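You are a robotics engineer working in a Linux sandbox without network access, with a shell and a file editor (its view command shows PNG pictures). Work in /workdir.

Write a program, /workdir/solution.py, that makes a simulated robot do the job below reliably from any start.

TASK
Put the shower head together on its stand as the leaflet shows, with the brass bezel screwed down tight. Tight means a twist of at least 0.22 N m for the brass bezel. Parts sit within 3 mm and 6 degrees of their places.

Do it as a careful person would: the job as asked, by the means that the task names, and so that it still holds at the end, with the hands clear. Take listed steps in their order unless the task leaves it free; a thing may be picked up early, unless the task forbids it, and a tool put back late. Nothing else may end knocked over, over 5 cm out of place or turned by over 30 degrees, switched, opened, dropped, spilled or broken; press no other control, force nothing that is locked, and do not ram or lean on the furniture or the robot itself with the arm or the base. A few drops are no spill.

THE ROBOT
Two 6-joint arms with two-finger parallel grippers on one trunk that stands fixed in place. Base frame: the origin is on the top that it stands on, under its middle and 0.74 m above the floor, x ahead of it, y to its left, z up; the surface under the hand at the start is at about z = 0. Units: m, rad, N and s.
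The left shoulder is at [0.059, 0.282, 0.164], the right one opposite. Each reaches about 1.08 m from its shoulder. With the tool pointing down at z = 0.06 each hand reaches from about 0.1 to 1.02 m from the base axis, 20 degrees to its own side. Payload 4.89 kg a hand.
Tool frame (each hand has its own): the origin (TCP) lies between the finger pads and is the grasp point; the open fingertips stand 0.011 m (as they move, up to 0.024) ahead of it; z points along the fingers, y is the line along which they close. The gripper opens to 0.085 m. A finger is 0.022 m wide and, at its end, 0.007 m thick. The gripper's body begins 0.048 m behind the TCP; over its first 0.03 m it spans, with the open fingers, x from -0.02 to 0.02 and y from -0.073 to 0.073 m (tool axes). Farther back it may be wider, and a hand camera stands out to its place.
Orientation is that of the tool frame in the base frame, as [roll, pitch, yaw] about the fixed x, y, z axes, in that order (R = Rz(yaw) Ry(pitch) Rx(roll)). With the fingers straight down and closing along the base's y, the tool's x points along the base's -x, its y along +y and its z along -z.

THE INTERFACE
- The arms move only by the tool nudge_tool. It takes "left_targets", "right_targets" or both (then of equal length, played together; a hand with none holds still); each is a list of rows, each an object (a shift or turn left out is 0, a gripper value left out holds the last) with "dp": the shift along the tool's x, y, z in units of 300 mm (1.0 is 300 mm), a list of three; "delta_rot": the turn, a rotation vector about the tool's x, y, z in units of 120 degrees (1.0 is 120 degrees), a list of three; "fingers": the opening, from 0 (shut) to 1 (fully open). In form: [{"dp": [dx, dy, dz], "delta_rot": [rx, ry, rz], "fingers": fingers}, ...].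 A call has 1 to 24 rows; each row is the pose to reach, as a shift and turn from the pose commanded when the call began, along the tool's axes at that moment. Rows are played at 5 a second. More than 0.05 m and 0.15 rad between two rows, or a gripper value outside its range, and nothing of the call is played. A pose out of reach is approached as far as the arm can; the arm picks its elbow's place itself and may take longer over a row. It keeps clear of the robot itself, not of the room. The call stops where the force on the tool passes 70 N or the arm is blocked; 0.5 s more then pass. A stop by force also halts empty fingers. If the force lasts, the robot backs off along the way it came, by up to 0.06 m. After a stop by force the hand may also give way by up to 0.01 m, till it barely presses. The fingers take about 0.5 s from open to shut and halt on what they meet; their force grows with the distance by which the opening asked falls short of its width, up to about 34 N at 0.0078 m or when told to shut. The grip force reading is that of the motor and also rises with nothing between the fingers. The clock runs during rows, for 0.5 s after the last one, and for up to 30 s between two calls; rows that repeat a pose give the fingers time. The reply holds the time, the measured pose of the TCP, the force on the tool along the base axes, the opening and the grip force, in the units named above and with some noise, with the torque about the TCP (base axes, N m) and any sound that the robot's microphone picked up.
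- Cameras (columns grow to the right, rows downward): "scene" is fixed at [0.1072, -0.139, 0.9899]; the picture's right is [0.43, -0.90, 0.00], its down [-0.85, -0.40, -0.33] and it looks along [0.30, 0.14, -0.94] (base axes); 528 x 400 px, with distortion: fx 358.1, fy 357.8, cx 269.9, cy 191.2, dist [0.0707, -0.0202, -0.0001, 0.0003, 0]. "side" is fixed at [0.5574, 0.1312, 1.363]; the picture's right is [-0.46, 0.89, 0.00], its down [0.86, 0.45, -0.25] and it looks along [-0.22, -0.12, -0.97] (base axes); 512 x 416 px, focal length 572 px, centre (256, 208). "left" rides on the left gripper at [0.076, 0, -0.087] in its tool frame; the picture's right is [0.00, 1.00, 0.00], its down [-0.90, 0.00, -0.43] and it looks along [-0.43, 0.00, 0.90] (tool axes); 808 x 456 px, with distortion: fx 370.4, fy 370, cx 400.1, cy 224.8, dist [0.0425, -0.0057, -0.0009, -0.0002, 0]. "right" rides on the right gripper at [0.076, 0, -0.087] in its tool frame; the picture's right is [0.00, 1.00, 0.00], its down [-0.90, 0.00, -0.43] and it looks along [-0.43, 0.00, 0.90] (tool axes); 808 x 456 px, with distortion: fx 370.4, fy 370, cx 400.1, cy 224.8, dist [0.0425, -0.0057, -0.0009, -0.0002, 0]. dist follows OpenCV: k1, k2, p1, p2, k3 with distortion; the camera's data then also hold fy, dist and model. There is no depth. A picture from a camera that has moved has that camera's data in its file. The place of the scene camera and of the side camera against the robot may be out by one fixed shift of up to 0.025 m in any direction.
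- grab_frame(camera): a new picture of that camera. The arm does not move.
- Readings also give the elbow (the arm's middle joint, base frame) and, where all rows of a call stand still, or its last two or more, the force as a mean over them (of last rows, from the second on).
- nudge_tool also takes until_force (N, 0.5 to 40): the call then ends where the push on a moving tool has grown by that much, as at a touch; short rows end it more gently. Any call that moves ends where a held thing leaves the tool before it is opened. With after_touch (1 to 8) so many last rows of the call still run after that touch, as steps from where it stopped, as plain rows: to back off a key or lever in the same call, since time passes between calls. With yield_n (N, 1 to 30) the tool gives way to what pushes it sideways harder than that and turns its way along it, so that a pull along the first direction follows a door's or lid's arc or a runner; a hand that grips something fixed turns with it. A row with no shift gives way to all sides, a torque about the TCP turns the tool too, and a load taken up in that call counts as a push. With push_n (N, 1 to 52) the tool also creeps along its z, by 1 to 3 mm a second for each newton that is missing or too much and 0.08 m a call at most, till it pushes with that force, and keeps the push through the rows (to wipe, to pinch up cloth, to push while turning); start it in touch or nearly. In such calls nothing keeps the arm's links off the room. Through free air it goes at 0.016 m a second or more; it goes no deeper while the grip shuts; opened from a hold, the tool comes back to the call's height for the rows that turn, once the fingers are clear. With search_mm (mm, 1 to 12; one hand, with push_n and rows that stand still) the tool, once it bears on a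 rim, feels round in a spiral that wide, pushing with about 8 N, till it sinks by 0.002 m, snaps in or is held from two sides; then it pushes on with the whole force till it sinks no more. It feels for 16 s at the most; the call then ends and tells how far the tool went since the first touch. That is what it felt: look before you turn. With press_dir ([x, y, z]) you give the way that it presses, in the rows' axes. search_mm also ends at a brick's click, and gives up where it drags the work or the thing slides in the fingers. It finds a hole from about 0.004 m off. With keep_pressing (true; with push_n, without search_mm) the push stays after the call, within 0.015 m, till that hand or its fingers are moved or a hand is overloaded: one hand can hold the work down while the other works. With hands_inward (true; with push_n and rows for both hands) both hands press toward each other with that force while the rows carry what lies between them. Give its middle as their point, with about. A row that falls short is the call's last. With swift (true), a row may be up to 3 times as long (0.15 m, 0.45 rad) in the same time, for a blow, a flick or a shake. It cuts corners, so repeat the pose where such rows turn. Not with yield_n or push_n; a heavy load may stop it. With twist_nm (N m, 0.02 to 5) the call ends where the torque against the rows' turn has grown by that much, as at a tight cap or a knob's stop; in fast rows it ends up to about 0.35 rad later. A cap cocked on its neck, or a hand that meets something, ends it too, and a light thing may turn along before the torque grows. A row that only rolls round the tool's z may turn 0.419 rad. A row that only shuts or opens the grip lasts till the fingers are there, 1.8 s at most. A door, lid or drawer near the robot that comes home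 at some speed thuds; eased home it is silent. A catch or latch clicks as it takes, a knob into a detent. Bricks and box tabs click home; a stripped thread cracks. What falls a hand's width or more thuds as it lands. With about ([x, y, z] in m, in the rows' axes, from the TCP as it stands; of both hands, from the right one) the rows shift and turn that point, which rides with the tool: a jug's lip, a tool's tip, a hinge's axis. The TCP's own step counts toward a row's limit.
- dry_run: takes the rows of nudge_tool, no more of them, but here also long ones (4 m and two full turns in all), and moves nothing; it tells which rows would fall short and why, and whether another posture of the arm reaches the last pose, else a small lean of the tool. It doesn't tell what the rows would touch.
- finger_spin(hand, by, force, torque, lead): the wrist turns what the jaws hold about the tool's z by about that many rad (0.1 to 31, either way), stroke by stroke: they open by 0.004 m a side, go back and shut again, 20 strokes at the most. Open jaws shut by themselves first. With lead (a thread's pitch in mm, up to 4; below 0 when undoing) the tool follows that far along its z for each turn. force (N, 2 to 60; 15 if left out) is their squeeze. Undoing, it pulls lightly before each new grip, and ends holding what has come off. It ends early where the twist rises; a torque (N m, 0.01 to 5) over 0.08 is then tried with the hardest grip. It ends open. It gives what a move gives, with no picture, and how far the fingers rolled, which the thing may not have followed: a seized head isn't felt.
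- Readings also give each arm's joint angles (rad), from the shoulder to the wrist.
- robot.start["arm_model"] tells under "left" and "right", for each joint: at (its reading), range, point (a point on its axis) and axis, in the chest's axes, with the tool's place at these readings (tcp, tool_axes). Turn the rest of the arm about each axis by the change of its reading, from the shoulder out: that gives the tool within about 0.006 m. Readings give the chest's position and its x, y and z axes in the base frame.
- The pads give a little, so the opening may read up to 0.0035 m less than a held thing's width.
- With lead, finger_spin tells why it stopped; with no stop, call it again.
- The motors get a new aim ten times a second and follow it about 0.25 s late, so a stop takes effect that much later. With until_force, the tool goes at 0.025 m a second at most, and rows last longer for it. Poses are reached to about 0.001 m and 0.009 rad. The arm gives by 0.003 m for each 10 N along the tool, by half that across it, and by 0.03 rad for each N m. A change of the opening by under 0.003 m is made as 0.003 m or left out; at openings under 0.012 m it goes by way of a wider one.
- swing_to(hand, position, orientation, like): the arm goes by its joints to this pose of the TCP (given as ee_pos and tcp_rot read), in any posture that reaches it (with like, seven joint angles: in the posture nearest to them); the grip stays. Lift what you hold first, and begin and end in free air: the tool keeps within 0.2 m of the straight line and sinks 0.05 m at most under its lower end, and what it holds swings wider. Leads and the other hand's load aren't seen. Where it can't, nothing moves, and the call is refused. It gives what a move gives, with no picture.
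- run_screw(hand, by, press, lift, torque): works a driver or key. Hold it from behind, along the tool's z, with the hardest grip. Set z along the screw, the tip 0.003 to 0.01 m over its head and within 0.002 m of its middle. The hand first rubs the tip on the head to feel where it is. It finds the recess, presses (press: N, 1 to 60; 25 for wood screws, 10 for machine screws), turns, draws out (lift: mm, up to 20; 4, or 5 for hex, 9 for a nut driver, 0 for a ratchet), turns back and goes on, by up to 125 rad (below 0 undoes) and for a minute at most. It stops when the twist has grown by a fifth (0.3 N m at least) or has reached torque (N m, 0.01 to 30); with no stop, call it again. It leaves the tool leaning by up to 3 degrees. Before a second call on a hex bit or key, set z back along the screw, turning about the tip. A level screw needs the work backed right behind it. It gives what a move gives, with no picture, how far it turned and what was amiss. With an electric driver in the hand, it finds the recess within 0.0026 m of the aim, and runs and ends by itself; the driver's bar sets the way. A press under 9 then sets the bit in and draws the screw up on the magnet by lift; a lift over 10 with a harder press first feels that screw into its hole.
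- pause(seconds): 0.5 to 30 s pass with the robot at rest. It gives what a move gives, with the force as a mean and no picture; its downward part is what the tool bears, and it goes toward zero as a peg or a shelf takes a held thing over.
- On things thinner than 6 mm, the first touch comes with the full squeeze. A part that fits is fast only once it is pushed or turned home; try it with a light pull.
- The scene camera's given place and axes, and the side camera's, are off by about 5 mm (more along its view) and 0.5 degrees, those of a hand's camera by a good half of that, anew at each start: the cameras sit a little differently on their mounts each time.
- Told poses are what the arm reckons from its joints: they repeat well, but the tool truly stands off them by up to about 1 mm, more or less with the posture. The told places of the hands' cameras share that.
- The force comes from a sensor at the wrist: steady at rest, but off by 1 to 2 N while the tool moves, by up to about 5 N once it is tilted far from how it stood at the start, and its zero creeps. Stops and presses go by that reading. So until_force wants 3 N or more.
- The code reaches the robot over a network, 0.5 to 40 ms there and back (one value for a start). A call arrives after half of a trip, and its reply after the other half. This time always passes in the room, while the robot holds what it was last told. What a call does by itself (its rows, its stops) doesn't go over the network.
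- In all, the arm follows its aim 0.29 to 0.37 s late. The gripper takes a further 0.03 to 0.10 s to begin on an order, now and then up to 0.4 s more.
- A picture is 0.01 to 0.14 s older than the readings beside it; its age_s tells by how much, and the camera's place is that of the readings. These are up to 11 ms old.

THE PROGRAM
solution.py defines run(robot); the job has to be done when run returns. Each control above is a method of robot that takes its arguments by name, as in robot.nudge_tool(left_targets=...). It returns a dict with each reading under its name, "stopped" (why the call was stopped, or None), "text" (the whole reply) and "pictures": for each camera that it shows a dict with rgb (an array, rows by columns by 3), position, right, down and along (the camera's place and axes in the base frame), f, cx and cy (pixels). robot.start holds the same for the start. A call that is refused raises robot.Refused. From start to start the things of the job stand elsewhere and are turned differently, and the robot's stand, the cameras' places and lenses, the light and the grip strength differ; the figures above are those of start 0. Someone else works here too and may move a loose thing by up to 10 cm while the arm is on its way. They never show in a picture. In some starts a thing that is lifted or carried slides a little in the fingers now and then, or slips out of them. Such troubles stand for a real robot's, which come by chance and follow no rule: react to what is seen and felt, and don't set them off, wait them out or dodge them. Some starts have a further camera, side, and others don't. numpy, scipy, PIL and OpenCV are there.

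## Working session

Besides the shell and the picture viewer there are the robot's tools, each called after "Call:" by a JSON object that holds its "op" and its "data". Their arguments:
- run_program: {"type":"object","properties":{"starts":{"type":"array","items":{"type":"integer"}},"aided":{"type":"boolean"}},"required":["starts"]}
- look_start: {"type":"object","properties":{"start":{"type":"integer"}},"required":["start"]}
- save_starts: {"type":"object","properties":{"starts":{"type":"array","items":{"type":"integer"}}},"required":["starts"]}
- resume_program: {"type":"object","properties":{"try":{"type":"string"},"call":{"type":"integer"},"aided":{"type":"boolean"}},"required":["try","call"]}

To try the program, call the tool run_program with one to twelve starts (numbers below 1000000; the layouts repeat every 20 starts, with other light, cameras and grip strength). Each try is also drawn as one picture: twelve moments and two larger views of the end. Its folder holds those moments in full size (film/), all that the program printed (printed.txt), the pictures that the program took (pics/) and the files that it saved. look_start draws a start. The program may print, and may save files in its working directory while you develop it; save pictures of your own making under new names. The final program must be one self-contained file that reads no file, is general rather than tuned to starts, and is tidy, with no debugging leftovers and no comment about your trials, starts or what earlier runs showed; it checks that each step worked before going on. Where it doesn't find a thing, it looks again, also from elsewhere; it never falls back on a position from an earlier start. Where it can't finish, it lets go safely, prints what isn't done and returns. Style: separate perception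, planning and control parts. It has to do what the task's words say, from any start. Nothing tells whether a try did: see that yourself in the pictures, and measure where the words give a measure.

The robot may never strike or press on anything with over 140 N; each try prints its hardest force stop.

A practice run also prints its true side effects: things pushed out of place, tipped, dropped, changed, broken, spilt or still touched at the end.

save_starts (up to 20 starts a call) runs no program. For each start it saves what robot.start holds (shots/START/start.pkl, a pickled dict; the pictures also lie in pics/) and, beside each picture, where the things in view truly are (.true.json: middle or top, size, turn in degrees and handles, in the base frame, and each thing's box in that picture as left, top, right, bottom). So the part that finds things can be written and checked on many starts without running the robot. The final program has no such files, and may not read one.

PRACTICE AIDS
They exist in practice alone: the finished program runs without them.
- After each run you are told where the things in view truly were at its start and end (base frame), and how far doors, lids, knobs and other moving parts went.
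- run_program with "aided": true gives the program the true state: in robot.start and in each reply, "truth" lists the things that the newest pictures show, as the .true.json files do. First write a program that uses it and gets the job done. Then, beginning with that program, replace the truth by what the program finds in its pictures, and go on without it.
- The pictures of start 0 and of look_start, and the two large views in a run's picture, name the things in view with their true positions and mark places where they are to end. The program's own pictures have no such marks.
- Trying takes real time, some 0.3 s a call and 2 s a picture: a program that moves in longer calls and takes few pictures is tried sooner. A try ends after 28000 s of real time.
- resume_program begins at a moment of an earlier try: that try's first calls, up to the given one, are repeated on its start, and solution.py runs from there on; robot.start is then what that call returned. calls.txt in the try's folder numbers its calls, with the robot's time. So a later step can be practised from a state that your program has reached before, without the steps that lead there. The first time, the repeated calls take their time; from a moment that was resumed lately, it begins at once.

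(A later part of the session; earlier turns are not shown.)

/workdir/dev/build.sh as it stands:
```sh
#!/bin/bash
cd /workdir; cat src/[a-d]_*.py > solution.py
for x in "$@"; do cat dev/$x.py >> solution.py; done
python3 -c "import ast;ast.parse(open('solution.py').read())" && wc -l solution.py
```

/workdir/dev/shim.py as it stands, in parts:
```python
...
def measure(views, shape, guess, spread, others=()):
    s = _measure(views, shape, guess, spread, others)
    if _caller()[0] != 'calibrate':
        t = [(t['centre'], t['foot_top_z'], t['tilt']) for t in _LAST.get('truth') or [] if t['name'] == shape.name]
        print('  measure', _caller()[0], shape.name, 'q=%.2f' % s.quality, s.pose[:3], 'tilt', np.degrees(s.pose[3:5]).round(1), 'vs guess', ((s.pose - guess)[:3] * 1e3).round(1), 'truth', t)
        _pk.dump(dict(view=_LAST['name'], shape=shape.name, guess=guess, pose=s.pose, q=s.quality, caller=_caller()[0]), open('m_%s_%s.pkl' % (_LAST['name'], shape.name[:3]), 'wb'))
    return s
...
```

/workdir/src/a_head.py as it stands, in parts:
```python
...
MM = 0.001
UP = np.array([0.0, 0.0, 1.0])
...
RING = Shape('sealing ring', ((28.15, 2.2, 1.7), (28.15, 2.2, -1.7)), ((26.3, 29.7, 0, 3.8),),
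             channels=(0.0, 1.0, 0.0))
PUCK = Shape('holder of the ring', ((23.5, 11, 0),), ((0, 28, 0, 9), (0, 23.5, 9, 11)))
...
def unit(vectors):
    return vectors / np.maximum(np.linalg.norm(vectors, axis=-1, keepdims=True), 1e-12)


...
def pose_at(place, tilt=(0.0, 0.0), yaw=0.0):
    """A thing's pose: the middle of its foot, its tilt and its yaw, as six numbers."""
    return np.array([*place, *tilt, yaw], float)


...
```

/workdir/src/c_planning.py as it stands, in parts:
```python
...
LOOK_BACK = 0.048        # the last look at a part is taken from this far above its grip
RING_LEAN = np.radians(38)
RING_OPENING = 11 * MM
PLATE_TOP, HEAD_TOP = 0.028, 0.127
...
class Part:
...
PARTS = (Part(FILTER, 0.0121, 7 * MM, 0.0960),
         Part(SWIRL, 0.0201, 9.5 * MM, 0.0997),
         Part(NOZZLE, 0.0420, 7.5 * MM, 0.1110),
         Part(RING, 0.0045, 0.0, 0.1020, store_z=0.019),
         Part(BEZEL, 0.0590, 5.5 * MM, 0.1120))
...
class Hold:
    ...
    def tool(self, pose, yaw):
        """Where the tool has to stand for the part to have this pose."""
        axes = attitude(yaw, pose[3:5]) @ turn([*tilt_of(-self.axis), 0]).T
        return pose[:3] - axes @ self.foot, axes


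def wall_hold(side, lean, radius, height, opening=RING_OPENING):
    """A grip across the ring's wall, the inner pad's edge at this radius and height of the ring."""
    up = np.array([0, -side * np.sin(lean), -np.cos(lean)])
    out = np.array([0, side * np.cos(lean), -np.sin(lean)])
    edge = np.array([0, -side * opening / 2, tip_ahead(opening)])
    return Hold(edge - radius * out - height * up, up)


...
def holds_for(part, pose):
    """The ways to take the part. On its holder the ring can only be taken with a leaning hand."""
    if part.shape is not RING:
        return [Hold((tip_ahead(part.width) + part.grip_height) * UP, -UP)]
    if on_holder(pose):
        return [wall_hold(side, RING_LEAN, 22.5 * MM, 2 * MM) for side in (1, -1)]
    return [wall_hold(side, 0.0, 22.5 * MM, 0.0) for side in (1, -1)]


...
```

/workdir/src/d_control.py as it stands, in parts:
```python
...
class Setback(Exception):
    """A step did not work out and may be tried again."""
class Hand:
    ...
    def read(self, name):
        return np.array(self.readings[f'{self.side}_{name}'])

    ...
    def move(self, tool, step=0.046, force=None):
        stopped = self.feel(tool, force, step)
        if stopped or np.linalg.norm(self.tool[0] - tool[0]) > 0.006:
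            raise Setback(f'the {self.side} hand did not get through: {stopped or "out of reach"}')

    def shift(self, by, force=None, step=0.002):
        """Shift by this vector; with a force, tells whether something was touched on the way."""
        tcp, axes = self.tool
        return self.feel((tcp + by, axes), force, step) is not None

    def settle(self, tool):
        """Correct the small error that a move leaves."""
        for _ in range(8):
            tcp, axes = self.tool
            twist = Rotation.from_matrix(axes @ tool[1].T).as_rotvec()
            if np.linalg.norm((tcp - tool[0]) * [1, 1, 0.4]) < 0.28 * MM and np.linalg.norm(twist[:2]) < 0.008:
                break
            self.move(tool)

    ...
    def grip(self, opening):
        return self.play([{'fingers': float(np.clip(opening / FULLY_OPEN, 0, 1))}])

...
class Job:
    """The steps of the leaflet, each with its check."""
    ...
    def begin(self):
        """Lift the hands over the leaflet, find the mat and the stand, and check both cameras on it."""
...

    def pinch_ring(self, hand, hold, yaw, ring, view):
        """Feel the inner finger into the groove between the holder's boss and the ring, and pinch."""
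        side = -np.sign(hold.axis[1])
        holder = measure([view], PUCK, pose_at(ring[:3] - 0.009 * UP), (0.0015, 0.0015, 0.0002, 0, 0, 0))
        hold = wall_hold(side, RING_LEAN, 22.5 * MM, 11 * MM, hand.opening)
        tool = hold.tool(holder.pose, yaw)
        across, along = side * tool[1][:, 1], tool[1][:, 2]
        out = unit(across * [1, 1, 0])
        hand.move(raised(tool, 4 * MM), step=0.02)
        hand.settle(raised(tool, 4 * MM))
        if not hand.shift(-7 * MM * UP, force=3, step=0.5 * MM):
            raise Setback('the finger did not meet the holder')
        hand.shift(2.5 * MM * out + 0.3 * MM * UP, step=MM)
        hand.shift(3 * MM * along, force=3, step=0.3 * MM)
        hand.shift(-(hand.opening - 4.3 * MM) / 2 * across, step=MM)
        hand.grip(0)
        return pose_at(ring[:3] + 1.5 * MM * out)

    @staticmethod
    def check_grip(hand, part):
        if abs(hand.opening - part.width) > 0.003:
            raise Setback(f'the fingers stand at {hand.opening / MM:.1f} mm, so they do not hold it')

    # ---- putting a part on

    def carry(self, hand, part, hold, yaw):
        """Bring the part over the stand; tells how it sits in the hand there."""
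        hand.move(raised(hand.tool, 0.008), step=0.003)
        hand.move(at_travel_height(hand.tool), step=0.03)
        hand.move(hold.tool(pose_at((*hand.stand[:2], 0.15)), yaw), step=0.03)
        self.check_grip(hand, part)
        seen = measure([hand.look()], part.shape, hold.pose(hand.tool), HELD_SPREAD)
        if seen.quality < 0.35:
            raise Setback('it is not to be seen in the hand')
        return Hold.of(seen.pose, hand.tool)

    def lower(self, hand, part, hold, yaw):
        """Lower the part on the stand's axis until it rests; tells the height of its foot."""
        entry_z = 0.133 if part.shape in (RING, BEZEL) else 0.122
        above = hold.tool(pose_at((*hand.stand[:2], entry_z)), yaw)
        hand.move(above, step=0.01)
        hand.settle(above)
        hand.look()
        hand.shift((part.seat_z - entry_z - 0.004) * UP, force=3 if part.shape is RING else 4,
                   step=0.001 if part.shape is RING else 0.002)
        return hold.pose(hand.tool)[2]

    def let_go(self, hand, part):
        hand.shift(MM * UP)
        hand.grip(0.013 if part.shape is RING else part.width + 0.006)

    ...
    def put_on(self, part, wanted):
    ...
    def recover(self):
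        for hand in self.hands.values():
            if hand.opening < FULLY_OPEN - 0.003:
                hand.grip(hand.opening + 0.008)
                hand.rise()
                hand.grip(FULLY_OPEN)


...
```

View /tmp/m.png

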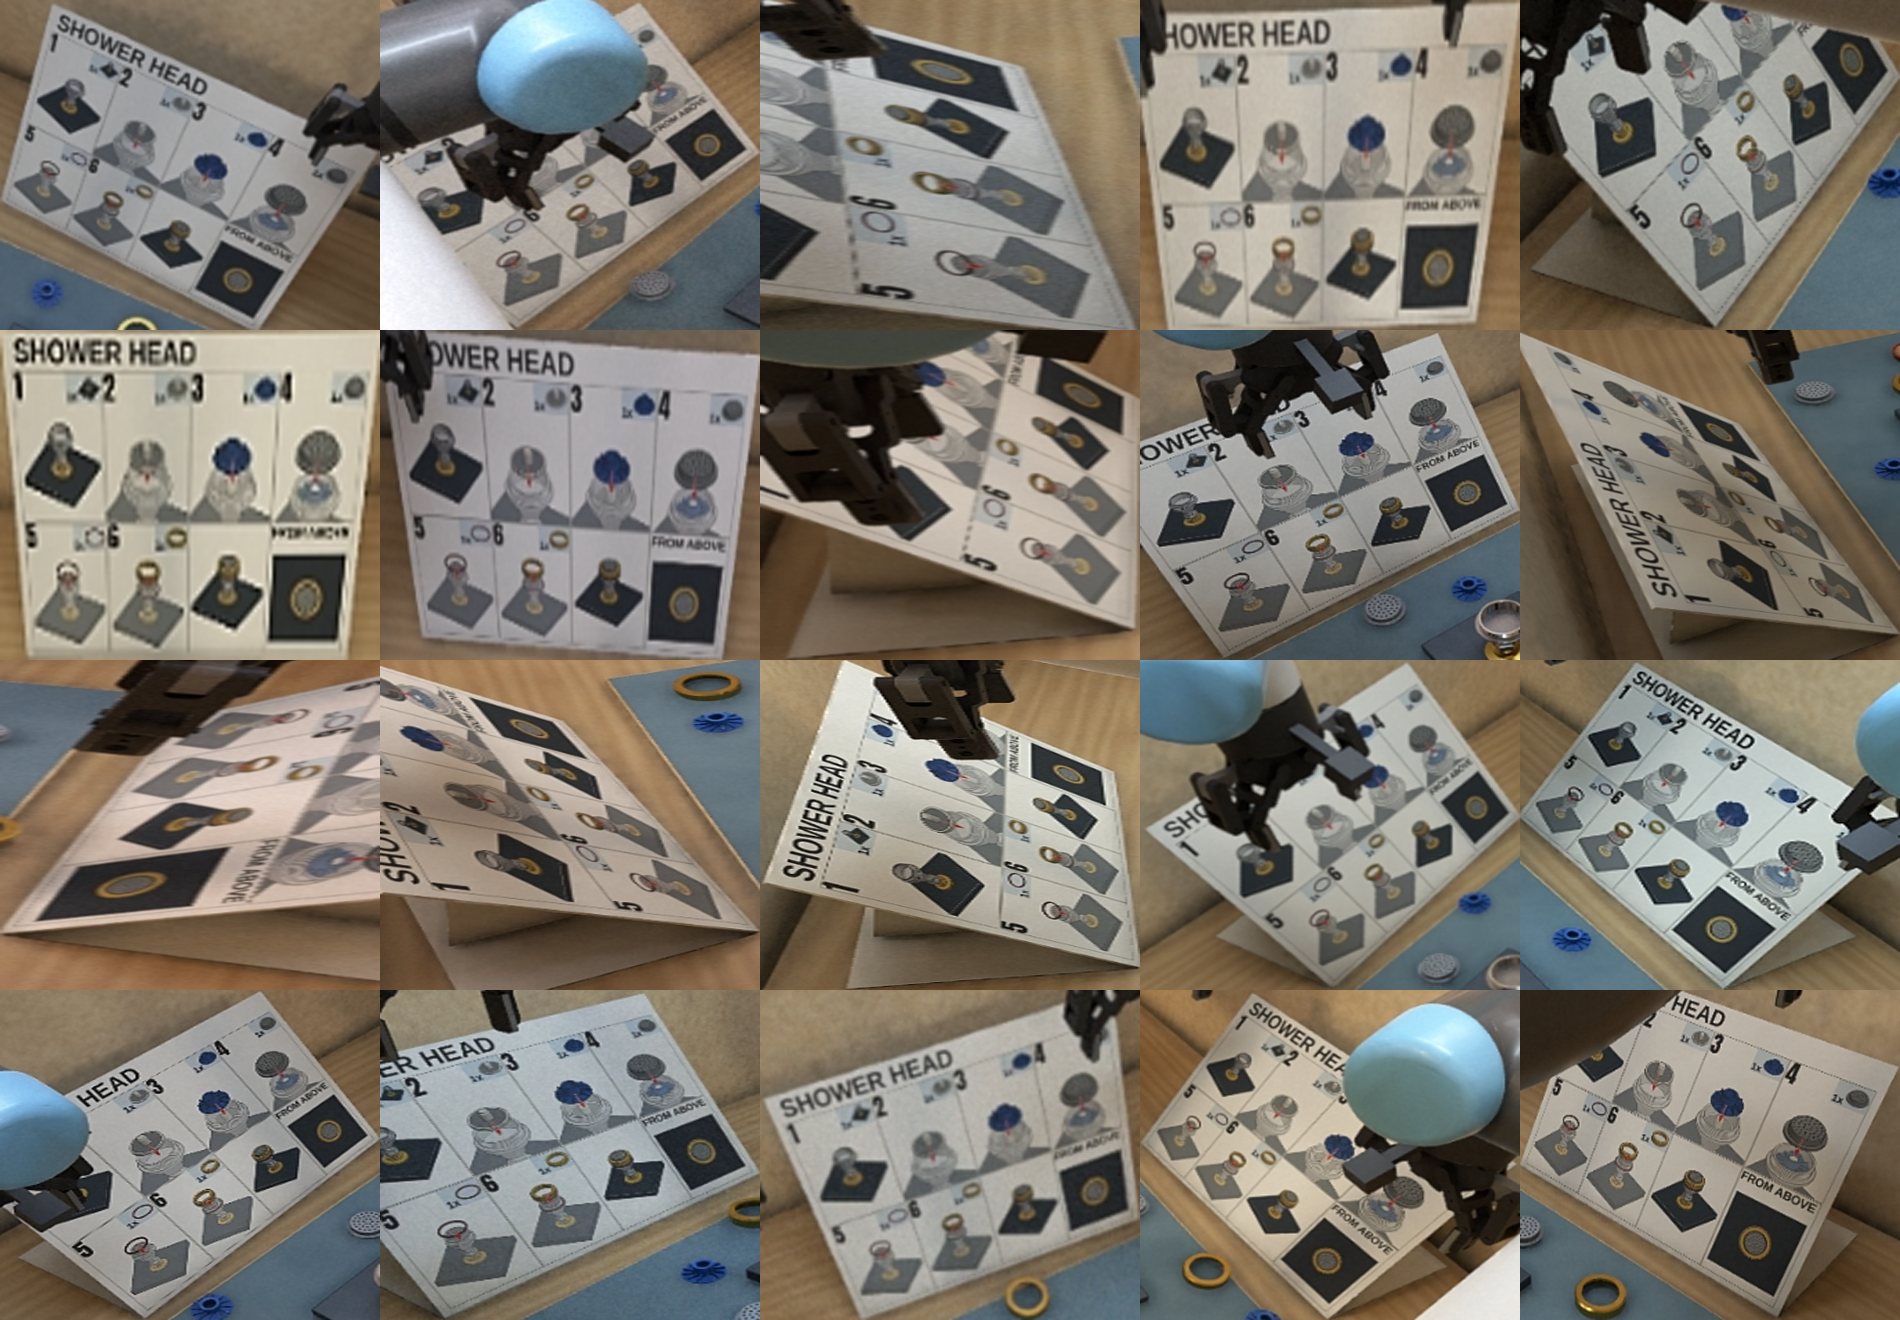

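```bash
cd /workdir && grep -A75 "look v029_take" runs/029_start140/printed.txt | sed "s/\['head pan[^]]*\]'//" | cut -c1-230; cat dev/e16.py dev/e17.py | head -120
```

```text
  look v029_take right t=148 real=221
  measure take sealing ring q=1.00 [ 0.3166 -0.2403  0.0193] tilt [0.1 0. ] vs guess [2.  3.9 0.3] truth [([0.315, -0.24, 0.021], [0.019, 0.023], 0)]
    149.6 r grip<take<put_on n=1  p=[ 325.6 -285.6   84.7] yaw=15 F=[-0.6 -2.9 -0.2] Tz=-0.09 w=10.9 
  measure pinch_ring holder of the ring q=0.98 [ 0.3165 -0.2406  0.0105] tilt [0. 0.] vs guess [-0.1 -0.4  0.2] truth []
    151.0 r feel<move<pinch_ring n=3  p=[ 327.1 -280.5   41.5] yaw=15 F=[-0.9 -2.4  0.5] Tz=-0.11 w=10.9 
    151.8 r feel<move<settle n=1  p=[ 327.6 -281.8   41.4] yaw=15 F=[-0.7 -2.6 -0.1] Tz=-0.09 w=10.9 
    152.6 r feel<move<settle n=1  p=[ 327.2 -280.4   41.7] yaw=15 F=[-0.2 -2.6  0.3] Tz=-0.05 w=10.9 
    153.5 r feel<move<settle n=1  p=[ 327.3 -281.8   41.5] yaw=15 F=[ 0.1 -2.6  0.2] Tz=-0.03 w=10.9 
    154.3 r feel<move<settle n=1  p=[ 327.4 -280.5   41.5] yaw=15 F=[ 0.  -2.5  0.7] Tz=-0.04 w=10.9 
    155.1 r feel<move<settle n=1  p=[ 327.  -281.3   41.3] yaw=15 F=[ 0.3 -2.3  0.3] Tz=0.00 w=10.9 
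    156.0 r feel<move<settle n=1  p=[ 327.2 -281.3   41.2] yaw=15 F=[-0.7 -2.4  0.3] Tz=-0.09 w=10.9 
    159.2 r feel<shift<pinch_ring n=14 {'until_force': 3} p=[ 327.3 -281.1   36.6] yaw=15 F=[-0.1 -3.2  1.5] Tz=-0.04 w=10.9 ['stopped in row 14 (right hand): the force on the tool changed by as much as was asked; the commanded po
    160.4 r feel<shift<pinch_ring n=3  p=[ 328.3 -283.9   36.3] yaw=15 F=[-0.5 -2.3  0.3] Tz=-0.07 w=10.9 
    162.2 r feel<shift<pinch_ring n=11 {'until_force': 3} p=[ 328.  -282.8   35.8] yaw=15 F=[-0.2 -2.4  0.9] Tz=-0.06 w=10.9 ['stopped in row 6 (right hand): the force on the tool changed by as much as was asked; the commanded pos
    163.7 r feel<shift<pinch_ring n=4  p=[ 327.5 -280.9   37.3] yaw=15 F=[-0.2 -2.7  0.1] Tz=-0.07 w=10.9 
    164.7 r grip<pinch_ring<take n=1  p=[ 327.7 -280.9   38.2] yaw=15 F=[-0.3 -3.2 -0.1] Tz=-0.09 w=5.4 
    165.9 r feel<move<carry n=3  p=[ 327.4 -280.8   45.4] yaw=15 F=[-0.1 -2.8 -0.5] Tz=-0.07 w=5.4 
    167.6 r feel<move<carry n=5  p=[ 327.  -279.9  180.7] yaw=15 F=[ 0.2 -2.9 -0.8] Tz=-0.04 w=5.4 
    169.6 r feel<move<carry n=7  p=[347.5 -74.4 169.2] yaw=15 F=[-0.6 -3.1  0.3] Tz=-0.11 w=5.4 
  look v030_carry right t=170 real=268
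  measure carry sealing ring q=0.90 [ 0.3369 -0.0365  0.1524] tilt [2.9 5.1] vs guess [ 0.1 -1.3  2.1] truth [([0.336, -0.036, 0.154], [0.149, 0.159], 5)]
    170.8 r feel<move<lower n=2  p=[345.3 -73.2 152.1] yaw=15 F=[-0.1 -2.4  0.7] Tz=0.01 w=5.4 
    171.7 r feel<move<settle n=1  p=[344.4 -72.6 152.1] yaw=15 F=[-0.1 -2.8  0.2] Tz=0.00 w=5.4 
  look v031_lower right t=172 real=274
    174.6 r feel<shift<lower n=24 {'until_force': 3} p=[344.1 -72.1 143.3] yaw=15 F=[-0.5 -2.6  1.1] Tz=-0.05 w=5.4 ['stopped in row 12 (right hand): the force on the tool changed by as much as was asked; the commanded pose now ']
sealing ring: foot at 0.1236
    175.4 r feel<shift<let_go n=1  p=[344.  -72.4 144.1] yaw=15 F=[-0.5 -2.6  0.5] Tz=-0.06 w=5.4 
    176.4 r grip<let_go<put_on n=1  p=[344.  -72.4 144. ] yaw=15 F=[-0.4 -2.6  0.7] Tz=-0.05 w=12.9 
    177.9 r feel<shift<inspect n=4  p=[343.4 -72.8 179.4] yaw=15 F=[-0.8 -2.6 -0.2] Tz=-0.10 w=12.9 
    179.1 r grip<inspect<put_on n=1  p=[343.4 -72.8 179.4] yaw=15 F=[-0.4 -2.7  0.1] Tz=-0.07 w=84.7 
    180.7 r feel<move<travel n=5  p=[336.5 -35.  175.3] yaw=16 F=[ 0.1 -0.9  0.1] Tz=0.01 w=84.7 
  look v032_inspect right t=181 real=295
  measure inspect sealing ring q=0.94 [ 0.3367 -0.0364  0.1029] tilt [ 2.2 -2.6] vs guess [ 0.5 -0.9  0.9] truth [([0.335, -0.036, 0.104], [0.102, 0.106], 0)]
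   seen Sighting(pose=array([ 0.3367, -0.0364,  0.1029,  0.0376, -0.0446,  0.    ]), quality=0.9410594151674397)
    183.6 r feel<move<travel n=10  p=[ 274.7 -329.7  520.3] yaw=-0 F=[ 0.1 -0.7  0.1] Tz=-0.02 w=84.7 
  look v033_overview left t=143 real=298
  look v034_overview right t=184 real=299
    186.9 r feel<move<travel n=10  p=[ 459.9 -132.8  178.5] yaw=0 F=[ 0.  -1.   0.5] Tz=0.04 w=84.7 
    188.2 r feel<move<travel n=3  p=[ 461.6 -130.9   82.7] yaw=-0 F=[ 0.2 -0.5  1.1] Tz=0.02 w=84.7 
  look v035_take right t=188 real=305
  measure take brass bezel q=0.98 [ 0.4604 -0.1306  0.0099] tilt [-0.1 -0.2] vs guess [-0.6  0.8 -0.1] truth [([0.459, -0.13, 0.018], [0.01, 0.025], 0)]
    189.5 r grip<take<put_on n=1  p=[ 461.6 -130.8   83. ] yaw=0 F=[ 0.5 -0.7  0.8] Tz=0.03 w=70.7 
    190.3 r feel<move<take n=1  p=[ 460.5 -130.8   56.8] yaw=0 F=[-0.1 -0.6  0.4] Tz=0.02 w=70.7 
    192.2 r feel<move<take n=6 {'until_force': 6} p=[ 461.  -130.4   33.9] yaw=0 F=[ 0.2 -0.7  0.8] Tz=0.03 w=70.7 
    193.2 r grip<take<put_on n=1  p=[ 460.9 -130.5   33.9] yaw=0 F=[ 0.1 -0.8  1. ] Tz=0.03 w=59.5 
    194.4 r feel<move<carry n=3  p=[ 460.6 -130.5   42.1] yaw=0 F=[ 0.6 -0.4 -0.3] Tz=0.00 w=59.5 
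    196.7 r feel<move<carry n=5  p=[ 461.6 -130.4  180.5] yaw=0 F=[ 0.  -0.1 -0.5] Tz=0.00 w=59.2 
    198.5 r feel<move<carry n=6  p=[336.  -34.9 172.9] yaw=-0 F=[ 0.2 -0.6 -0.6] Tz=0.03 w=59.2 
  look v036_carry right t=198 real=327
  measure carry brass bezel q=0.94 [ 0.3352 -0.0354  0.1488] tilt [0.2 0.2] vs guess [-0.3 -0.5 -0.1] truth [([0.334, -0.035, 0.156], [0.148, 0.164], 0)]
    199.8 r feel<move<lower n=2  p=[337.6 -35.5 157.5] yaw=0 F=[ 0.2 -0.6 -0.2] Tz=0.03 w=59.2 
    200.6 r feel<move<settle n=1  p=[336.8 -34.8 157.2] yaw=-0 F=[ 0.3 -0.3  0. ] Tz=0.02 w=59.2 
  look v037_lower right t=201 real=333
    203.7 r feel<shift<lower n=13 {'until_force': 4} p=[336.7 -35.  136.4] yaw=-0 F=[ 0.  -0.8  1. ] Tz=0.03 w=59.2 ['stopped in row 13 (right hand): the force on the tool changed by as much as was asked; the commanded pose now ']
brass bezel: foot at 0.1123
    204.6 r feel<shift<let_go n=1  p=[336.7 -35.  136.4] yaw=-0 F=[ 0.5 -0.2 -1.8] Tz=0.03 w=59.2 
    205.6 r grip<let_go<put_on n=1  p=[336.7 -35.  137.5] yaw=-0 F=[-0.2 -0.7  0.6] Tz=0.04 w=65.6 
    206.4 r grip<regrip<screw_down n=1  p=[336.7 -35.  137.4] yaw=-0 F=[-0.3 -0.5  0.8] Tz=0.02 w=69.7 
    208.8 r roll<regrip<screw_down n=9  p=[336.7 -34.9 137.2] yaw=-161 F=[ 0.2 -0.8  0.2] Tz=0.03 w=69.7 
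    209.7 r feel<move<settle n=1  p=[336.3 -35.7 137.2] yaw=-161 F=[ 0.4 -0.5  0.7] Tz=0.02 w=69.7 
    210.5 r feel<move<settle n=1  p=[335.5 -35.3 137.2] yaw=-161 F=[ 0.3 -0.6  0.7] Tz=0.01 w=69.7 
    211.3 r feel<move<settle n=1  p=[336.8 -35.  136. ] yaw=-161 F=[-0.1 -0.5  0.5] Tz=0.02 w=69.7 
    212.2 r feel<move<settle n=1  p=[336.4 -35.7 136.9] yaw=-161 F=[ 0.1 -0.3  0. ] Tz=0.02 w=69.7 
    213.0 r feel<move<settle n=1  p=[336.3 -35.7 136.9] yaw=-161 F=[ 0.1 -0.4  0. ] Tz=0.01 w=69.7 
  look v038_regrip right t=213 real=356
    214.1 r grip<regrip<screw_down n=1  p=[336.1 -34.9 137.5] yaw=-161 F=[1.5 2.7 1.5] Tz=0.00 w=58.8 
    217.9 r roll<screw_down<put_on n=14 {'push_n': 4, 'twist_nm': 0.3} p=[335.8 -34.7 135.5] yaw=-126 F=[-1.   3.3  3. ] Tz=0.06 w=58.8 
    219.4 r grip<regrip<screw_down n=1  p=[335.8 -34.7 135.5] yaw=-126 F=[-0.1 -0.5  0.7] Tz=0.02 w=69.4 
    222.8 r roll<regrip<screw_down n=14  p=[336.4 -35.6 133.9] yaw=-167 F=[ 0.4 -0.4  0.5] Tz=0.03 w=69.4 
    223.7 r feel<move<settle n=1  p=[335.6 -35.3 135. ] yaw=-167 F=[ 0.5 -0.5  0.4] Tz=0.00 w=69.4 
    224.5 r feel<move<settle n=1  p=[336.6 -35.8 135.1] yaw=-167 F=[ 0.3 -0.6  0.6] Tz=0.01 w=69.4 
    225.3 r feel<move<settle n=1  p=[336.7 -35.7 135.1] yaw=-167 F=[ 0.  -0.7  0.7] Tz=0.03 w=69.4 
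    226.2 r feel<move<settle n=1  p=[335.7 -35.1 134.9] yaw=-167 F=[ 0.1 -0.7  0.1] Tz=0.02 w=69.4 
    227.0 r feel<move<settle n=1  p=[335.8 -35.1 134.9] yaw=-167 F=[ 0.4 -0.9 -0.3] Tz=0.02 w=69.4 
    227.8 r feel<move<settle n=1  p=[336.4 -35.5 134.9] yaw=-167 F=[ 0.2 -0.8  0.5] Tz=0.01 w=69.4 
  look v039_regrip right t=228 real=398
import time
def run(robot):
    A=Arm(robot,'right'); R=down(0); N=('brass bezel','sealing ring','nozzle plate','shower head shell')
    A.rows([{}]); sh=np.array([0.335,-0.035,0]); look(A); t0=time.time()
    def rep(tag):
        print(tag,'t',A.last['clock'],'real %.0f'%(time.time()-t0),'yaw %.1f'%np.degrees(A.get('tcp_rot')[2]),A.p,'F',A.get('wrist_force'),'T',A.get('wrist_torque'),A.get('opening'),A.get('gripper_force'),[(t['yaw'],t['centre']) for t in A.last['truth'] if t['name'] in N[:2]],A.last['stopped'] or ''); note(A)
    A.grip(0.068); settle(A,sh+0.134*up,R); rep('start')
    A.last=robot.finger_spin(hand='right',by=12,lead=2,torque=0.07,force=10); rep('spin')
    A.grip(0.068); settle(A,sh+0.132*up,R); A.grip(0.056); rep('grip')
    for k in range(14):
        A.rows([{'delta_rot':[0,0,1.5/120]}]); T=[A.get('wrist_torque')[2]]
        for i in range(3): A.rows([{}]); T.append(A.get('wrist_torque')[2])
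        rep(k); print('     ',np.array(T),np.mean(T))
import time
def run(robot):
    A=Arm(robot,'right'); R=down(0); N=('brass bezel','sealing ring','nozzle plate','shower head shell')
    A.rows([{}]); sh=np.array([0.335,-0.035,0]); look(A); t0=time.time(); print(list(A.last))
    def rep(tag):
        print(tag,'t',A.last['clock'],'real %.0f'%(time.time()-t0),'q7',A.get('joint angles')[6],A.p,A.get('tcp_rot'),'F',A.get('wrist_force'),'T',A.get('wrist_torque'),A.get('opening'),A.get('gripper_force'),[(t['yaw'],t['centre']) for t in A.last['truth'] if t['name'] in (N[0],N[1],N[3])],(A.last['stopped'] or '')[:70]); note(A)
    def roll(a,step=0.41,**kw):
        n=int(np.ceil(abs(a)/step)); q=A.get('joint angles')[6]
        A.rows([{'delta_rot':[0,0,a*i/n/np.radians(120)]} for i in range(1,n+1)],**kw); return A.get('joint angles')[6]-q
    done=0; goal=6*np.pi-0.35
    A.grip(0.055); rep('grip')
    while done<goal-0.02:
        a=min(2.8-A.get('joint angles')[6],goal-done)
        done+=roll(a,push_n=4,twist_nm=0.3); rep('stroke %.2f'%done)
        if A.last['stopped']: break
        if A.get('joint angles')[6]>1.9:
            A.grip(0.069); roll(-2.6-A.get('joint angles')[6]); rep('back'); A.grip(0.055)
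    roll(0.6,0.03,twist_nm=0.25); rep('slow')
    for k in range(5):
        roll(np.radians(1.2)); rep(k)
    A.grip(0.07); rep('open')
```

```bash
cd /workdir && grep -rhoE "stopped in row.{0,400}" runs/0[01]*/printed.txt | sed -E 's/row [0-9]+/row N/' | cut -c1-330 | sort | uniq -c | sort -rn | head -20; cat runs/030_start140/printed.txt | tail -32; head -5 runs/029_start140/calls.txt | cut -c1-300
```

```text
     13 stopped in row N (right hand): the force on the tool changed by as much as was asked; the commanded pose now lies on the row's line, as far along as the tool got
      9 stopped in row N (right hand): the force on the tool changed by as much as was asked; the commanded pose now lies on the row's line, as far along as the tool got"]
      3 stopped in row N (right hand): the held thing left the tool; the commanded pose is now the measured one']
      3 stopped in row N (right hand): the held thing left the tool; the commanded pose is now the measured one
steps 0
[[ 0.2  1.4  1.   0.8  0.6  0.4  0.2  0.7  0.5  0.3  0.8  0.6  1.2  1.   0.8  1.   1.2  1.4  0.7  0.9  1.1  0.7  0.9  1.1  0.4  0.7  0.9  1.1  1.3  1.5]
 [-0.2  0.1  0.1  0.1  0.1  0.1  0.1 -0.3 -0.3 -0.3  0.6  0.6  0.   0.   0.   0.   0.   0.   0.7  0.7  0.7 -0.2 -0.2 -0.2  0.2  0.2  0.2  0.2  0.2  0.2]
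 [ 0.5  0.8  0.7  0.7  0.7  0.7  0.7  0.5  0.5  0.5  0.8  0.7  0.6  0.5  0.5  0.5  0.5  0.6  0.3  0.3  0.3  0.2  0.3  0.3  0.3  0.3  0.3  0.3  0.3  0.3]]
steps 1
[[ 0.7  0.7  0.7  0.7  0.7  1.1  1.1  1.1  1.1  1.1  0.2  0.8  0.8  0.8  0.8  0.8  0.8  0.8  0.8  0.8  0.2  0.2  1.2  1.2  1.1  1.1  0.6  0.6  0.5  0.5]
 [ 0.4  0.2 -0.  -0.2 -0.4  0.4  0.1 -0.1 -0.3 -0.5 -0.3  0.5  0.3  0.1 -0.1  0.1  0.3  0.5  0.7  0.9  0.2  0.4  0.1  0.3  0.5  0.7 -0.2  0.   0.2  0.4]
 [ 0.4  0.4  0.4  0.4  0.4  0.2  0.1  0.1  0.1  0.1  0.2  0.2  0.1  0.1  0.1  0.1  0.2  0.1  0.2  0.1  0.2  0.2  0.1  0.1  0.1  0.1  0.1  0.1  0.1  0.1]]
steps 2
[[ 0.5  0.5  0.5  0.5  0.5  0.6  0.6  0.6  0.6  0.6  0.5  0.5  0.5  0.5  0.5  0.5  0.5  0.5  0.5  0.5  0.5  0.7  0.7  0.7  0.7  0.7  0.5  0.5  0.5  0.5]
 [ 0.4  0.8  0.8  0.8  0.8  0.6  0.6  0.6  0.6  0.6  0.5  0.5  0.5  0.5  0.5  0.5  0.5  0.5  0.5  0.5  0.5  0.6  0.6  0.6  0.6  0.6  0.6  0.6  0.6  0.6]
 [ 0.1  0.6  0.4  0.2  0.   0.9  0.7  0.5  0.3  0.1  0.6  0.4  0.2  0.  -0.2  0.   0.2  0.4  0.6  0.8  1.   0.1  0.3  0.5  0.7  0.9  0.2  0.4  0.6  0.8]]
plain3 [0.9 0.2 0.5] [0.31, 0.27, 0.27]
[[ 1.2  0.7  1.   0.5  1.   1.1  0.4  0.9  1.4  0.5  1.2  0.8  1.3  0.6]
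 [ 0.4  0.3 -0.2  0.1  0.2  0.4 -0.3  0.5  0.4  0.2  0.6  0.2 -0.2  0.4]
 [ 0.5  0.9  0.2  0.5  0.9 -0.1  0.5  0.7  0.7  0.7  0.2  0.3  0.4  0.8]]
slow [1.  0.2 0.6] [0.31, 0.32, 0.37]
[[ 0.6  1.3  0.6  1.3  0.6  1.3  0.9  0.7  1.1  1.5  1.2  0.6  1.1  1.1]
 [ 0.1  0.2 -0.2  0.   0.8  0.7 -0.1 -0.1 -0.3  0.5  0.5  0.1  0.3  0.3]
 [ 0.2  0.2  1.1  1.1  0.2  0.2  0.9  0.6  0.6  1.1  0.4  0.7  1.   0.2]]
hold [0.9 0.2 0.6] [0.27, 0.32, 0.2]
[[ 0.9  0.9  0.4  1.2  0.9  0.8  0.9  1.3  1.   0.3  1.   1.   1.   1.3]
 [-0.2 -0.1 -0.   0.6 -0.2  0.5 -0.2  0.3  0.5  0.2  0.5  0.  -0.3  0.6]
 [ 0.7  0.8  0.3  0.3  0.5  0.8  0.8  0.3  0.5  0.7  0.5  0.6  0.8  0.6]]
dither [1.  0.1 0.3] [0.38, 0.36, 0.23]
[[ 1.   1.4  0.6  1.7  0.8  0.9  1.2  0.5  0.6  0.9  0.7  1.7  1.1  0.6]
 [-0.2  0.5  0.1  0.3 -0.3  0.7 -0.4 -0.3  0.2  0.7  0.5  0.1 -0.1 -0.1]
 [ 0.1  0.1 -0.1  0.5  0.6  0.4  0.5  0.3  0.3 -0.   0.4  0.2  0.7  0.6]]
fromabove [1.2 0.  0.6] [0.31, 0.27, 0.25]
[[ 0.9  0.9  1.2  1.4  1.5  1.2  1.2  1.6  0.7  0.6  1.4  1.4  0.8  1.2]
 [ 0.4 -0.1  0.2 -0.3 -0.2  0.4 -0.4  0.1 -0.4 -0.   0.1  0.4  0.3  0.1]
 [ 0.3  0.8  0.1  0.6  0.4  0.5  0.5  0.6  1.2  0.7  0.6  0.8  0.8  0.8]]
1 1.3 s nudge_tool
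2 2.3 s nudge_tool
3 4.5 s nudge_tool
4 6.6 s nudge_tool
5 6.6 s grab_frame
```

```bash
cd /workdir && python3 - <<'E'
import re
p='src/c_planning.py'; s=open(p).read()
s=s.replace("RING_LEAN = np.radians(38)\nRING_OPENING = 11 * MM","RING_LEAN = np.radians(35)\nRING_OPENING = 9 * MM\nBOSS_RADIUS, BOSS_TOP = 23.5 * MM, 11 * MM")
s=s.replace("Part(RING, 0.0045,","Part(RING, 0.0053,")
s=s.replace('''        return [wall_hold(side, RING_LEAN, 22.5 * MM, 2 * MM) for side in (1, -1)]
    return [wall_hold(side, 0.0, 22.5 * MM, 0.0) for side in (1, -1)]''','''        return [wall_hold(side, RING_LEAN, BOSS_RADIUS, 2 * MM) for side in (1, -1)]
    return [wall_hold(side, 0.0, 22.2 * MM, 0.0) for side in (1, -1)]''')
open(p,'w').write(s)
p='src/d_control.py'; s=open(p).read()
a=s.index("    def pinch_ring"); b=s.index("    @staticmethod\n    def check_grip")
s=s[:a]+'''    @staticmethod
    def pinch_ring(hand, hold, yaw, ring, view):
        """Feel the inner finger onto the holder's boss, slide it over the boss's edge, and pinch."""
        side = -np.sign(hold.axis[1])
        holder = measure([view], PUCK, pose_at(ring[:3] - 0.009 * UP), (0.0015, 0.0015, 0.0002, 0, 0, 0)).pose
        edge, axes = wall_hold(side, RING_LEAN, BOSS_RADIUS, BOSS_TOP, hand.opening).tool(holder, yaw)
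        lengthwise, across, along = (axes * [1, side, 1]).T
        out, offset = unit(across * [1, 1, 0]), ring[:3] - holder[:3]
        edge += (offset @ lengthwise) * lengthwise
        start = edge + (0.4 * (offset @ out) - 1.5 * MM) * across - 9 * MM * along, axes
        hand.move(start, step=0.02)
        hand.settle(start)
        if not hand.shift(14 * MM * along, force=3, step=0.6 * MM):
            raise Setback('the finger did not meet the holder')
        print('   PINCH d', offset @ out * 1e3, 'touch n,t', (hand.tool[0] - edge) @ across * 1e3, (hand.tool[0] - edge) @ along * 1e3, 'dz', (hand.tool[0] - edge)[2] * 1e3)
        edge += along * (hand.tool[0] - edge)[2] / along[2]
        hand.move((edge + 0.3 * MM * across - 0.6 * MM * along, axes), step=MM)
        print('   PINCH A n,t', (hand.tool[0] - edge) @ across * 1e3, (hand.tool[0] - edge) @ along * 1e3)
        hand.move((edge + 0.3 * MM * across + 0.6 * MM * along, axes), step=MM)
        print('   PINCH B n,t', (hand.tool[0] - edge) @ across * 1e3, (hand.tool[0] - edge) @ along * 1e3)
        hand.grip(0)
        print('   PINCH C n,t', (hand.tool[0] - edge) @ across * 1e3, (hand.tool[0] - edge) @ along * 1e3, hand.opening * 1e3)
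        return pose_at(holder[:3] + (offset @ lengthwise) * lengthwise + 2 * MM * out + 0.009 * UP)

'''+s[b:]
s=s.replace('''        for _ in range(8):
            tcp, axes = self.tool
            twist = Rotation.from_matrix(axes @ tool[1].T).as_rotvec()
            if np.linalg.norm((tcp - tool[0]) * [1, 1, 0.4]) < 0.28 * MM and np.linalg.norm(twist[:2]) < 0.008:
                break
            self.move(tool)''','''        for _ in range(5):
            tcp, axes = self.tool
            miss, twist = (tcp - tool[0]) @ axes, Rotation.from_matrix(axes.T @ tool[1]).as_rotvec()
            if np.linalg.norm(miss * [1, 1, 0.3]) < 0.45 * MM and np.linalg.norm(twist[:2]) < 0.008:
                break
            self.move((tcp + 0.7 * (tool[0] - tcp), tool[1]))''')
open(p,'w').write(s)
E
cat > dev/x2.py <<'E'


def run(robot):
    job = Job(robot)
    job.begin()
    part = PARTS[3]
    for attempt in range(3):
        try:
            job.put_on(part, PARTS)
            break
        except Setback as setback:
            print(f'SETBACK {part.shape.name}: {setback}')
            job.recover()
    import os
    print('\n' * 3000)
E
dev/build.sh shim x2
```

```text
997 solution.py
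```

Call:
{"op": "run_program", "data": {"starts": [151,141,142,143,144,145], "aided": true}}

```text
start 151: the program ran to its end; ended at 81 s after 62 calls; force stops 0; side effects: none; picture: runs/031_start151/film.png
truly, at the start (base frame, m): filter screen middle [0.121, -0.03, 0.019], turned 146.0 degrees; swirl insert middle [0.356, -0.22, 0.018], turned 18.0 degrees; nozzle plate middle [0.289, 0.121, 0.018], turned -168.0 degrees; sealing ring middle [0.215, -0.29, 0.021], turned -90.0 degrees; brass bezel middle [0.34, -0.3, 0.018], turned -90.0 degrees; shower head leaflet middle [0.553, -0.064, 0.133], turned -85.0 degrees
truly, at the end (base frame, m): filter screen middle [0.121, -0.03, 0.019], turned 146.0 degrees; swirl insert middle [0.356, -0.22, 0.018], turned 18.0 degrees; nozzle plate middle [0.289, 0.121, 0.018], turned -168.0 degrees; sealing ring middle [0.235, -0.085, 0.104], turned -89.0 degrees; brass bezel middle [0.34, -0.3, 0.018], turned -90.0 degrees; shower head shell middle [0.235, -0.085, 0.062], turned -90.0 degrees; shower head board middle [0.27, -0.085, 0.011], turned -90.0 degrees; shower head leaflet middle [0.553, -0.064, 0.133], turned -85.0 degrees

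start 141: the program ran to its end; ended at 80 s after 60 calls; force stops 0; side effects: none; picture: runs/031_start141/film.png
truly, at the start (base frame, m): filter screen middle [0.222, 0.153, 0.019], turned 153.0 degrees; swirl insert middle [0.474, -0.098, 0.018], turned 103.0 degrees; nozzle plate middle [0.499, 0.096, 0.018], turned -142.0 degrees; sealing ring middle [0.315, -0.19, 0.021], turned -90.0 degrees; brass bezel middle [0.483, -0.192, 0.018], turned 136.0 degrees; shower head leaflet middle [0.668, 0.014, 0.133], turned -92.0 degrees
truly, at the end (base frame, m): filter screen middle [0.222, 0.153, 0.019], turned 153.0 degrees; swirl insert middle [0.474, -0.098, 0.018], turned 103.0 degrees; nozzle plate middle [0.499, 0.096, 0.018], turned -142.0 degrees; sealing ring middle [0.335, 0.015, 0.104], turned -92.0 degrees; brass bezel middle [0.483, -0.192, 0.018], turned 136.0 degrees; shower head shell middle [0.335, 0.015, 0.062], turned -90.0 degrees; shower head board middle [0.37, 0.015, 0.011], turned -90.0 degrees; shower head leaflet middle [0.668, 0.014, 0.133], turned -92.0 degrees

start 142: the program ran to its end; ended at 82 s after 63 calls; force stops 0; side effects: none; picture: runs/031_start142/film.png
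truly, at the start (base frame, m): filter screen middle [0.273, 0.098, 0.019], turned -88.0 degrees; swirl insert middle [0.376, -0.158, 0.018], turned 45.0 degrees; nozzle plate middle [0.493, -0.002, 0.018], turned 51.0 degrees; sealing ring middle [0.315, -0.24, 0.021], turned -90.0 degrees; brass bezel middle [0.44, -0.25, 0.018], turned -90.0 degrees; shower head leaflet middle [0.657, -0.055, 0.133], turned -87.0 degrees; shower head shell middle [0.335, -0.035, 0.062], turned -90.0 degrees; shower head board middle [0.37, -0.035, 0.011], turned -90.0 degrees
truly, at the end (base frame, m): filter screen middle [0.273, 0.098, 0.019], turned -88.0 degrees; swirl insert middle [0.376, -0.158, 0.018], turned 45.0 degrees; nozzle plate middle [0.493, -0.002, 0.018], turned 51.0 degrees; sealing ring middle [0.334, -0.035, 0.104], turned -88.0 degrees; brass bezel middle [0.44, -0.25, 0.018], turned -90.0 degrees; shower head shell middle [0.335, -0.035, 0.062], turned -90.0 degrees; shower head board middle [0.37, -0.035, 0.011], turned -90.0 degrees; shower head leaflet middle [0.657, -0.055, 0.133], turned -87.0 degrees

start 143: the program ran to its end; ended at 81 s after 63 calls; force stops 0; side effects: none; picture: runs/031_start143/film.png
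truly, at the start (base frame, m): filter screen middle [0.177, 0.182, 0.019], turned 45.0 degrees; swirl insert middle [0.436, -0.001, 0.018], turned 161.0 degrees; nozzle plate middle [0.395, 0.173, 0.018], turned -61.0 degrees; sealing ring middle [0.265, -0.19, 0.021], turned -90.0 degrees; brass bezel middle [0.372, -0.132, 0.018], turned 155.0 degrees; shower head leaflet middle [0.621, -0.026, 0.133], turned -89.0 degrees
truly, at the end (base frame, m): filter screen middle [0.177, 0.182, 0.019], turned 45.0 degrees; swirl insert middle [0.436, -0.001, 0.018], turned 161.0 degrees; nozzle plate middle [0.395, 0.173, 0.018], turned -61.0 degrees; sealing ring middle [0.285, 0.014, 0.104], turned -91.0 degrees; brass bezel middle [0.372, -0.132, 0.018], turned 155.0 degrees; shower head shell middle [0.285, 0.015, 0.062], turned -90.0 degrees; shower head board middle [0.32, 0.015, 0.011], turned -90.0 degrees; shower head leaflet middle [0.621, -0.026, 0.133], turned -89.0 degrees

start 144: the program ran to its end; ended at 77 s after 53 calls; force stops 0; side effects: none; picture: runs/031_start144/film.png
truly, at the start (base frame, m): filter screen middle [0.268, 0.19, 0.019], turned 76.0 degrees; swirl insert middle [0.496, -0.047, 0.018], turned 43.0 degrees; nozzle plate middle [0.406, 0.207, 0.018], turned -21.0 degrees; sealing ring middle [0.315, -0.19, 0.021], turned -90.0 degrees; brass bezel middle [0.49, -0.159, 0.018], turned 122.0 degrees; shower head leaflet middle [0.657, -0.024, 0.133], turned -91.0 degrees; shower head board middle [0.37, 0.015, 0.011], turned -90.0 degrees; shower head shell middle [0.335, 0.015, 0.062], turned -90.0 degrees
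truly, at the end (base frame, m): filter screen middle [0.268, 0.19, 0.019], turned 76.0 degrees; swirl insert middle [0.496, -0.047, 0.018], turned 43.0 degrees; nozzle plate middle [0.406, 0.207, 0.018], turned -21.0 degrees; sealing ring middle [0.335, 0.015, 0.104], turned -101.0 degrees; brass bezel middle [0.49, -0.159, 0.018], turned 122.0 degrees; shower head shell middle [0.335, 0.015, 0.062], turned -90.0 degrees; shower head board middle [0.37, 0.015, 0.011], turned -90.0 degrees; shower head leaflet middle [0.657, -0.024, 0.133], turned -91.0 degrees

start 145: the program ran to its end; ended at 75 s after 53 calls; force stops 0; side effects: none; picture: runs/031_start145/film.png
truly, at the start (base frame, m): filter screen middle [0.264, 0.188, 0.019], turned -32.0 degrees; swirl insert middle [0.494, 0.076, 0.018], turned -18.0 degrees; nozzle plate middle [0.404, 0.175, 0.018], turned 171.0 degrees; sealing ring middle [0.315, -0.24, 0.021], turned -90.0 degrees; brass bezel middle [0.41, -0.249, 0.018], turned 99.0 degrees; shower head leaflet middle [0.657, -0.046, 0.133], turned -92.0 degrees; shower head shell middle [0.335, -0.035, 0.062], turned -90.0 degrees; shower head board middle [0.37, -0.035, 0.011], turned -90.0 degrees
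truly, at the end (base frame, m): filter screen middle [0.264, 0.188, 0.019], turned -32.0 degrees; swirl insert middle [0.494, 0.076, 0.018], turned -18.0 degrees; nozzle plate middle [0.404, 0.175, 0.018], turned 171.0 degrees; sealing ring middle [0.335, -0.036, 0.104], turned -94.0 degrees; brass bezel middle [0.41, -0.249, 0.018], turned 99.0 degrees; shower head shell middle [0.335, -0.035, 0.062], turned -90.0 degrees; shower head board middle [0.37, -0.035, 0.011], turned -90.0 degrees; shower head leaflet middle [0.657, -0.046, 0.133], turned -92.0 degrees
```

```bash
cd /workdir; grep -hE "PINCH|SETBACK|foot at|measure (carry|inspect|pinch)" runs/031_*/printed.txt | cut -c1-200
```

```text
  measure pinch_ring holder of the ring q=0.96 [ 0.3149 -0.1885  0.0094] tilt [0. 0.] vs guess [-0.1 -0.1  0.2] truth []
   PINCH d -0.13293234961717082 touch n,t -1.5230524442799647 1.812755841319296 dz -0.6113356598476603
   PINCH A n,t 0.7951308405229981 -0.6788340672733664
   PINCH B n,t 0.008778879075323907 0.11593042157057581
   PINCH C n,t -0.6631978057996589 -1.3667857801971255 5.6
  measure carry sealing ring q=0.90 [0.3354 0.0174 0.1501] tilt [0.7 1.8] vs guess [0.5 1.3 0.3] truth [([0.336, 0.016, 0.153], [0.15, 0.156], 2)]
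sealing ring: foot at 0.1121
  measure inspect sealing ring q=0.95 [0.3349 0.0159 0.1019] tilt [-0.1 -0.4] vs guess [ 0.   0.1 -0.1] truth [([0.335, 0.015, 0.104], [0.102, 0.106], 0)]
  measure pinch_ring holder of the ring q=0.97 [ 0.3152 -0.2402  0.0099] tilt [0. 0.] vs guess [-0.2 -0.2  0.2] truth []
   PINCH d -0.15713911287642568 touch n,t -1.8095907960659856 2.806200849934931 dz -1.2607665228485248
   PINCH A n,t -0.07909393361866253 -0.18877274920584383
   PINCH B n,t 0.5279731209972564 -0.49176821817053507
   PINCH C n,t 0.5915767659662575 -0.5363039698354437 5.6
  measure carry sealing ring q=0.91 [ 0.3346 -0.0361  0.1491] tilt [2.8 2.6] vs guess [ 0.2 -0.2 -0.5] truth [([0.335, -0.036, 0.151], [0.147, 0.155], 3)]
sealing ring: foot at 0.1117
  measure inspect sealing ring q=0.97 [ 0.3344 -0.0357  0.102 ] tilt [ 0.6 -1.4] vs guess [-0.8 -0.2  0. ] truth [([0.334, -0.035, 0.104], [0.102, 0.106], 0)]
  measure pinch_ring holder of the ring q=0.98 [ 0.2663 -0.1897  0.0097] tilt [0. 0.] vs guess [ 0.  -0.   0.1] truth []
   PINCH d -0.03279808657325667 touch n,t -1.6220512290482576 2.0950231735417 dz -0.7857721519031607
   PINCH A n,t 0.5686263618378014 -0.5202339238597311
   PINCH B n,t -0.2856522454685801 -0.04413906216865959
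   PINCH C n,t -0.40794643926295515 -0.6909724990514283 5.7
  measure carry sealing ring q=0.93 [0.2876 0.0156 0.1499] tilt [0.3 2.8] vs guess [0.9 0.6 0.6] truth [([0.286, 0.015, 0.152], [0.149, 0.155], 3)]
sealing ring: foot at 0.1130
  measure inspect sealing ring q=0.98 [0.2863 0.0142 0.1019] tilt [ 0.  -0.9] vs guess [ 0.  -0.8 -0.1] truth [([0.285, 0.014, 0.104], [0.102, 0.106], 0)]
  measure pinch_ring holder of the ring q=0.97 [ 0.3139 -0.1894  0.0102] tilt [0. 0.] vs guess [-0.1 -0.2  0.2] truth []
   PINCH d -0.1960951702166258 touch n,t -1.3427084114942098 2.6148150094044835 dz -1.3717851546677997
   PINCH A n,t 0.2710381162899975 -0.06770547329226706
   PINCH B n,t -0.0648652234731203 -0.1987357993087535
   PINCH C n,t -0.8924297951583946 -1.206275813249331 5.7
  measure carry sealing ring q=0.88 [0.3325 0.0176 0.1505] tilt [-0.8 -2.4] vs guess [-1.8  1.1  0.8] truth [([0.334, 0.017, 0.152], [0.148, 0.155], 2)]
sealing ring: foot at 0.1139
  measure inspect sealing ring q=0.97 [0.3341 0.0152 0.1022] tilt [0.1 0.3] vs guess [-0.  -0.4  0.2] truth [([0.335, 0.015, 0.104], [0.102, 0.106], 0)]
  measure pinch_ring holder of the ring q=0.94 [ 0.3162 -0.2401  0.0097] tilt [0. 0.] vs guess [-0.1 -0.1 -0. ] truth []
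   PINCH d -0.13443818091887771 touch n,t -0.9841526859109944 1.5843624363130815 dz -0.7333469381904101
   PINCH A n,t -0.11588552003444819 -0.16301100305482527
   PINCH B n,t 0.6541514026669767 -0.45804174327787217
   PINCH C n,t 0.12161757120473735 -0.6955448345170419 5.3
  measure carry sealing ring q=0.90 [ 0.3368 -0.0342  0.1508] tilt [1.3 1.5] vs guess [ 1.9  0.9 -0.2] truth [([0.336, -0.035, 0.153], [0.15, 0.156], 2)]
sealing ring: foot at 0.1119
  measure inspect sealing ring q=0.91 [ 0.3363 -0.0357  0.1023] tilt [ 1.4 -2.4] vs guess [ 0.3 -0.7  0.3] truth [([0.335, -0.036, 0.104], [0.102, 0.106], 0)]
  measure pinch_ring holder of the ring q=0.97 [ 0.2154 -0.2893  0.0099] tilt [0. 0.] vs guess [-0.2  0.1  0.2] truth []
   PINCH d -0.16715161592045438 touch n,t -1.4156363327870516 2.084868467090623 dz -0.8958486239618799
   PINCH A n,t 0.3393271397495675 -0.35967688004793585
   PINCH B n,t 0.04446640487527973 0.09094174698538476
   PINCH C n,t -0.2996794569353458 -0.40054947958800735 5.6
  measure carry sealing ring q=0.97 [ 0.2369 -0.0842  0.1488] tilt [-0.2 -1.2] vs guess [ 0.6  0.2 -0.8] truth [([0.236, -0.084, 0.151], [0.149, 0.154], 1)]
sealing ring: foot at 0.1119
  measure inspect sealing ring q=0.98 [ 0.236  -0.0847  0.1022] tilt [-0.2 -0.9] vs guess [ 0.3 -0.4  0.2] truth [([0.235, -0.085, 0.104], [0.102, 0.106], 0)]
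```

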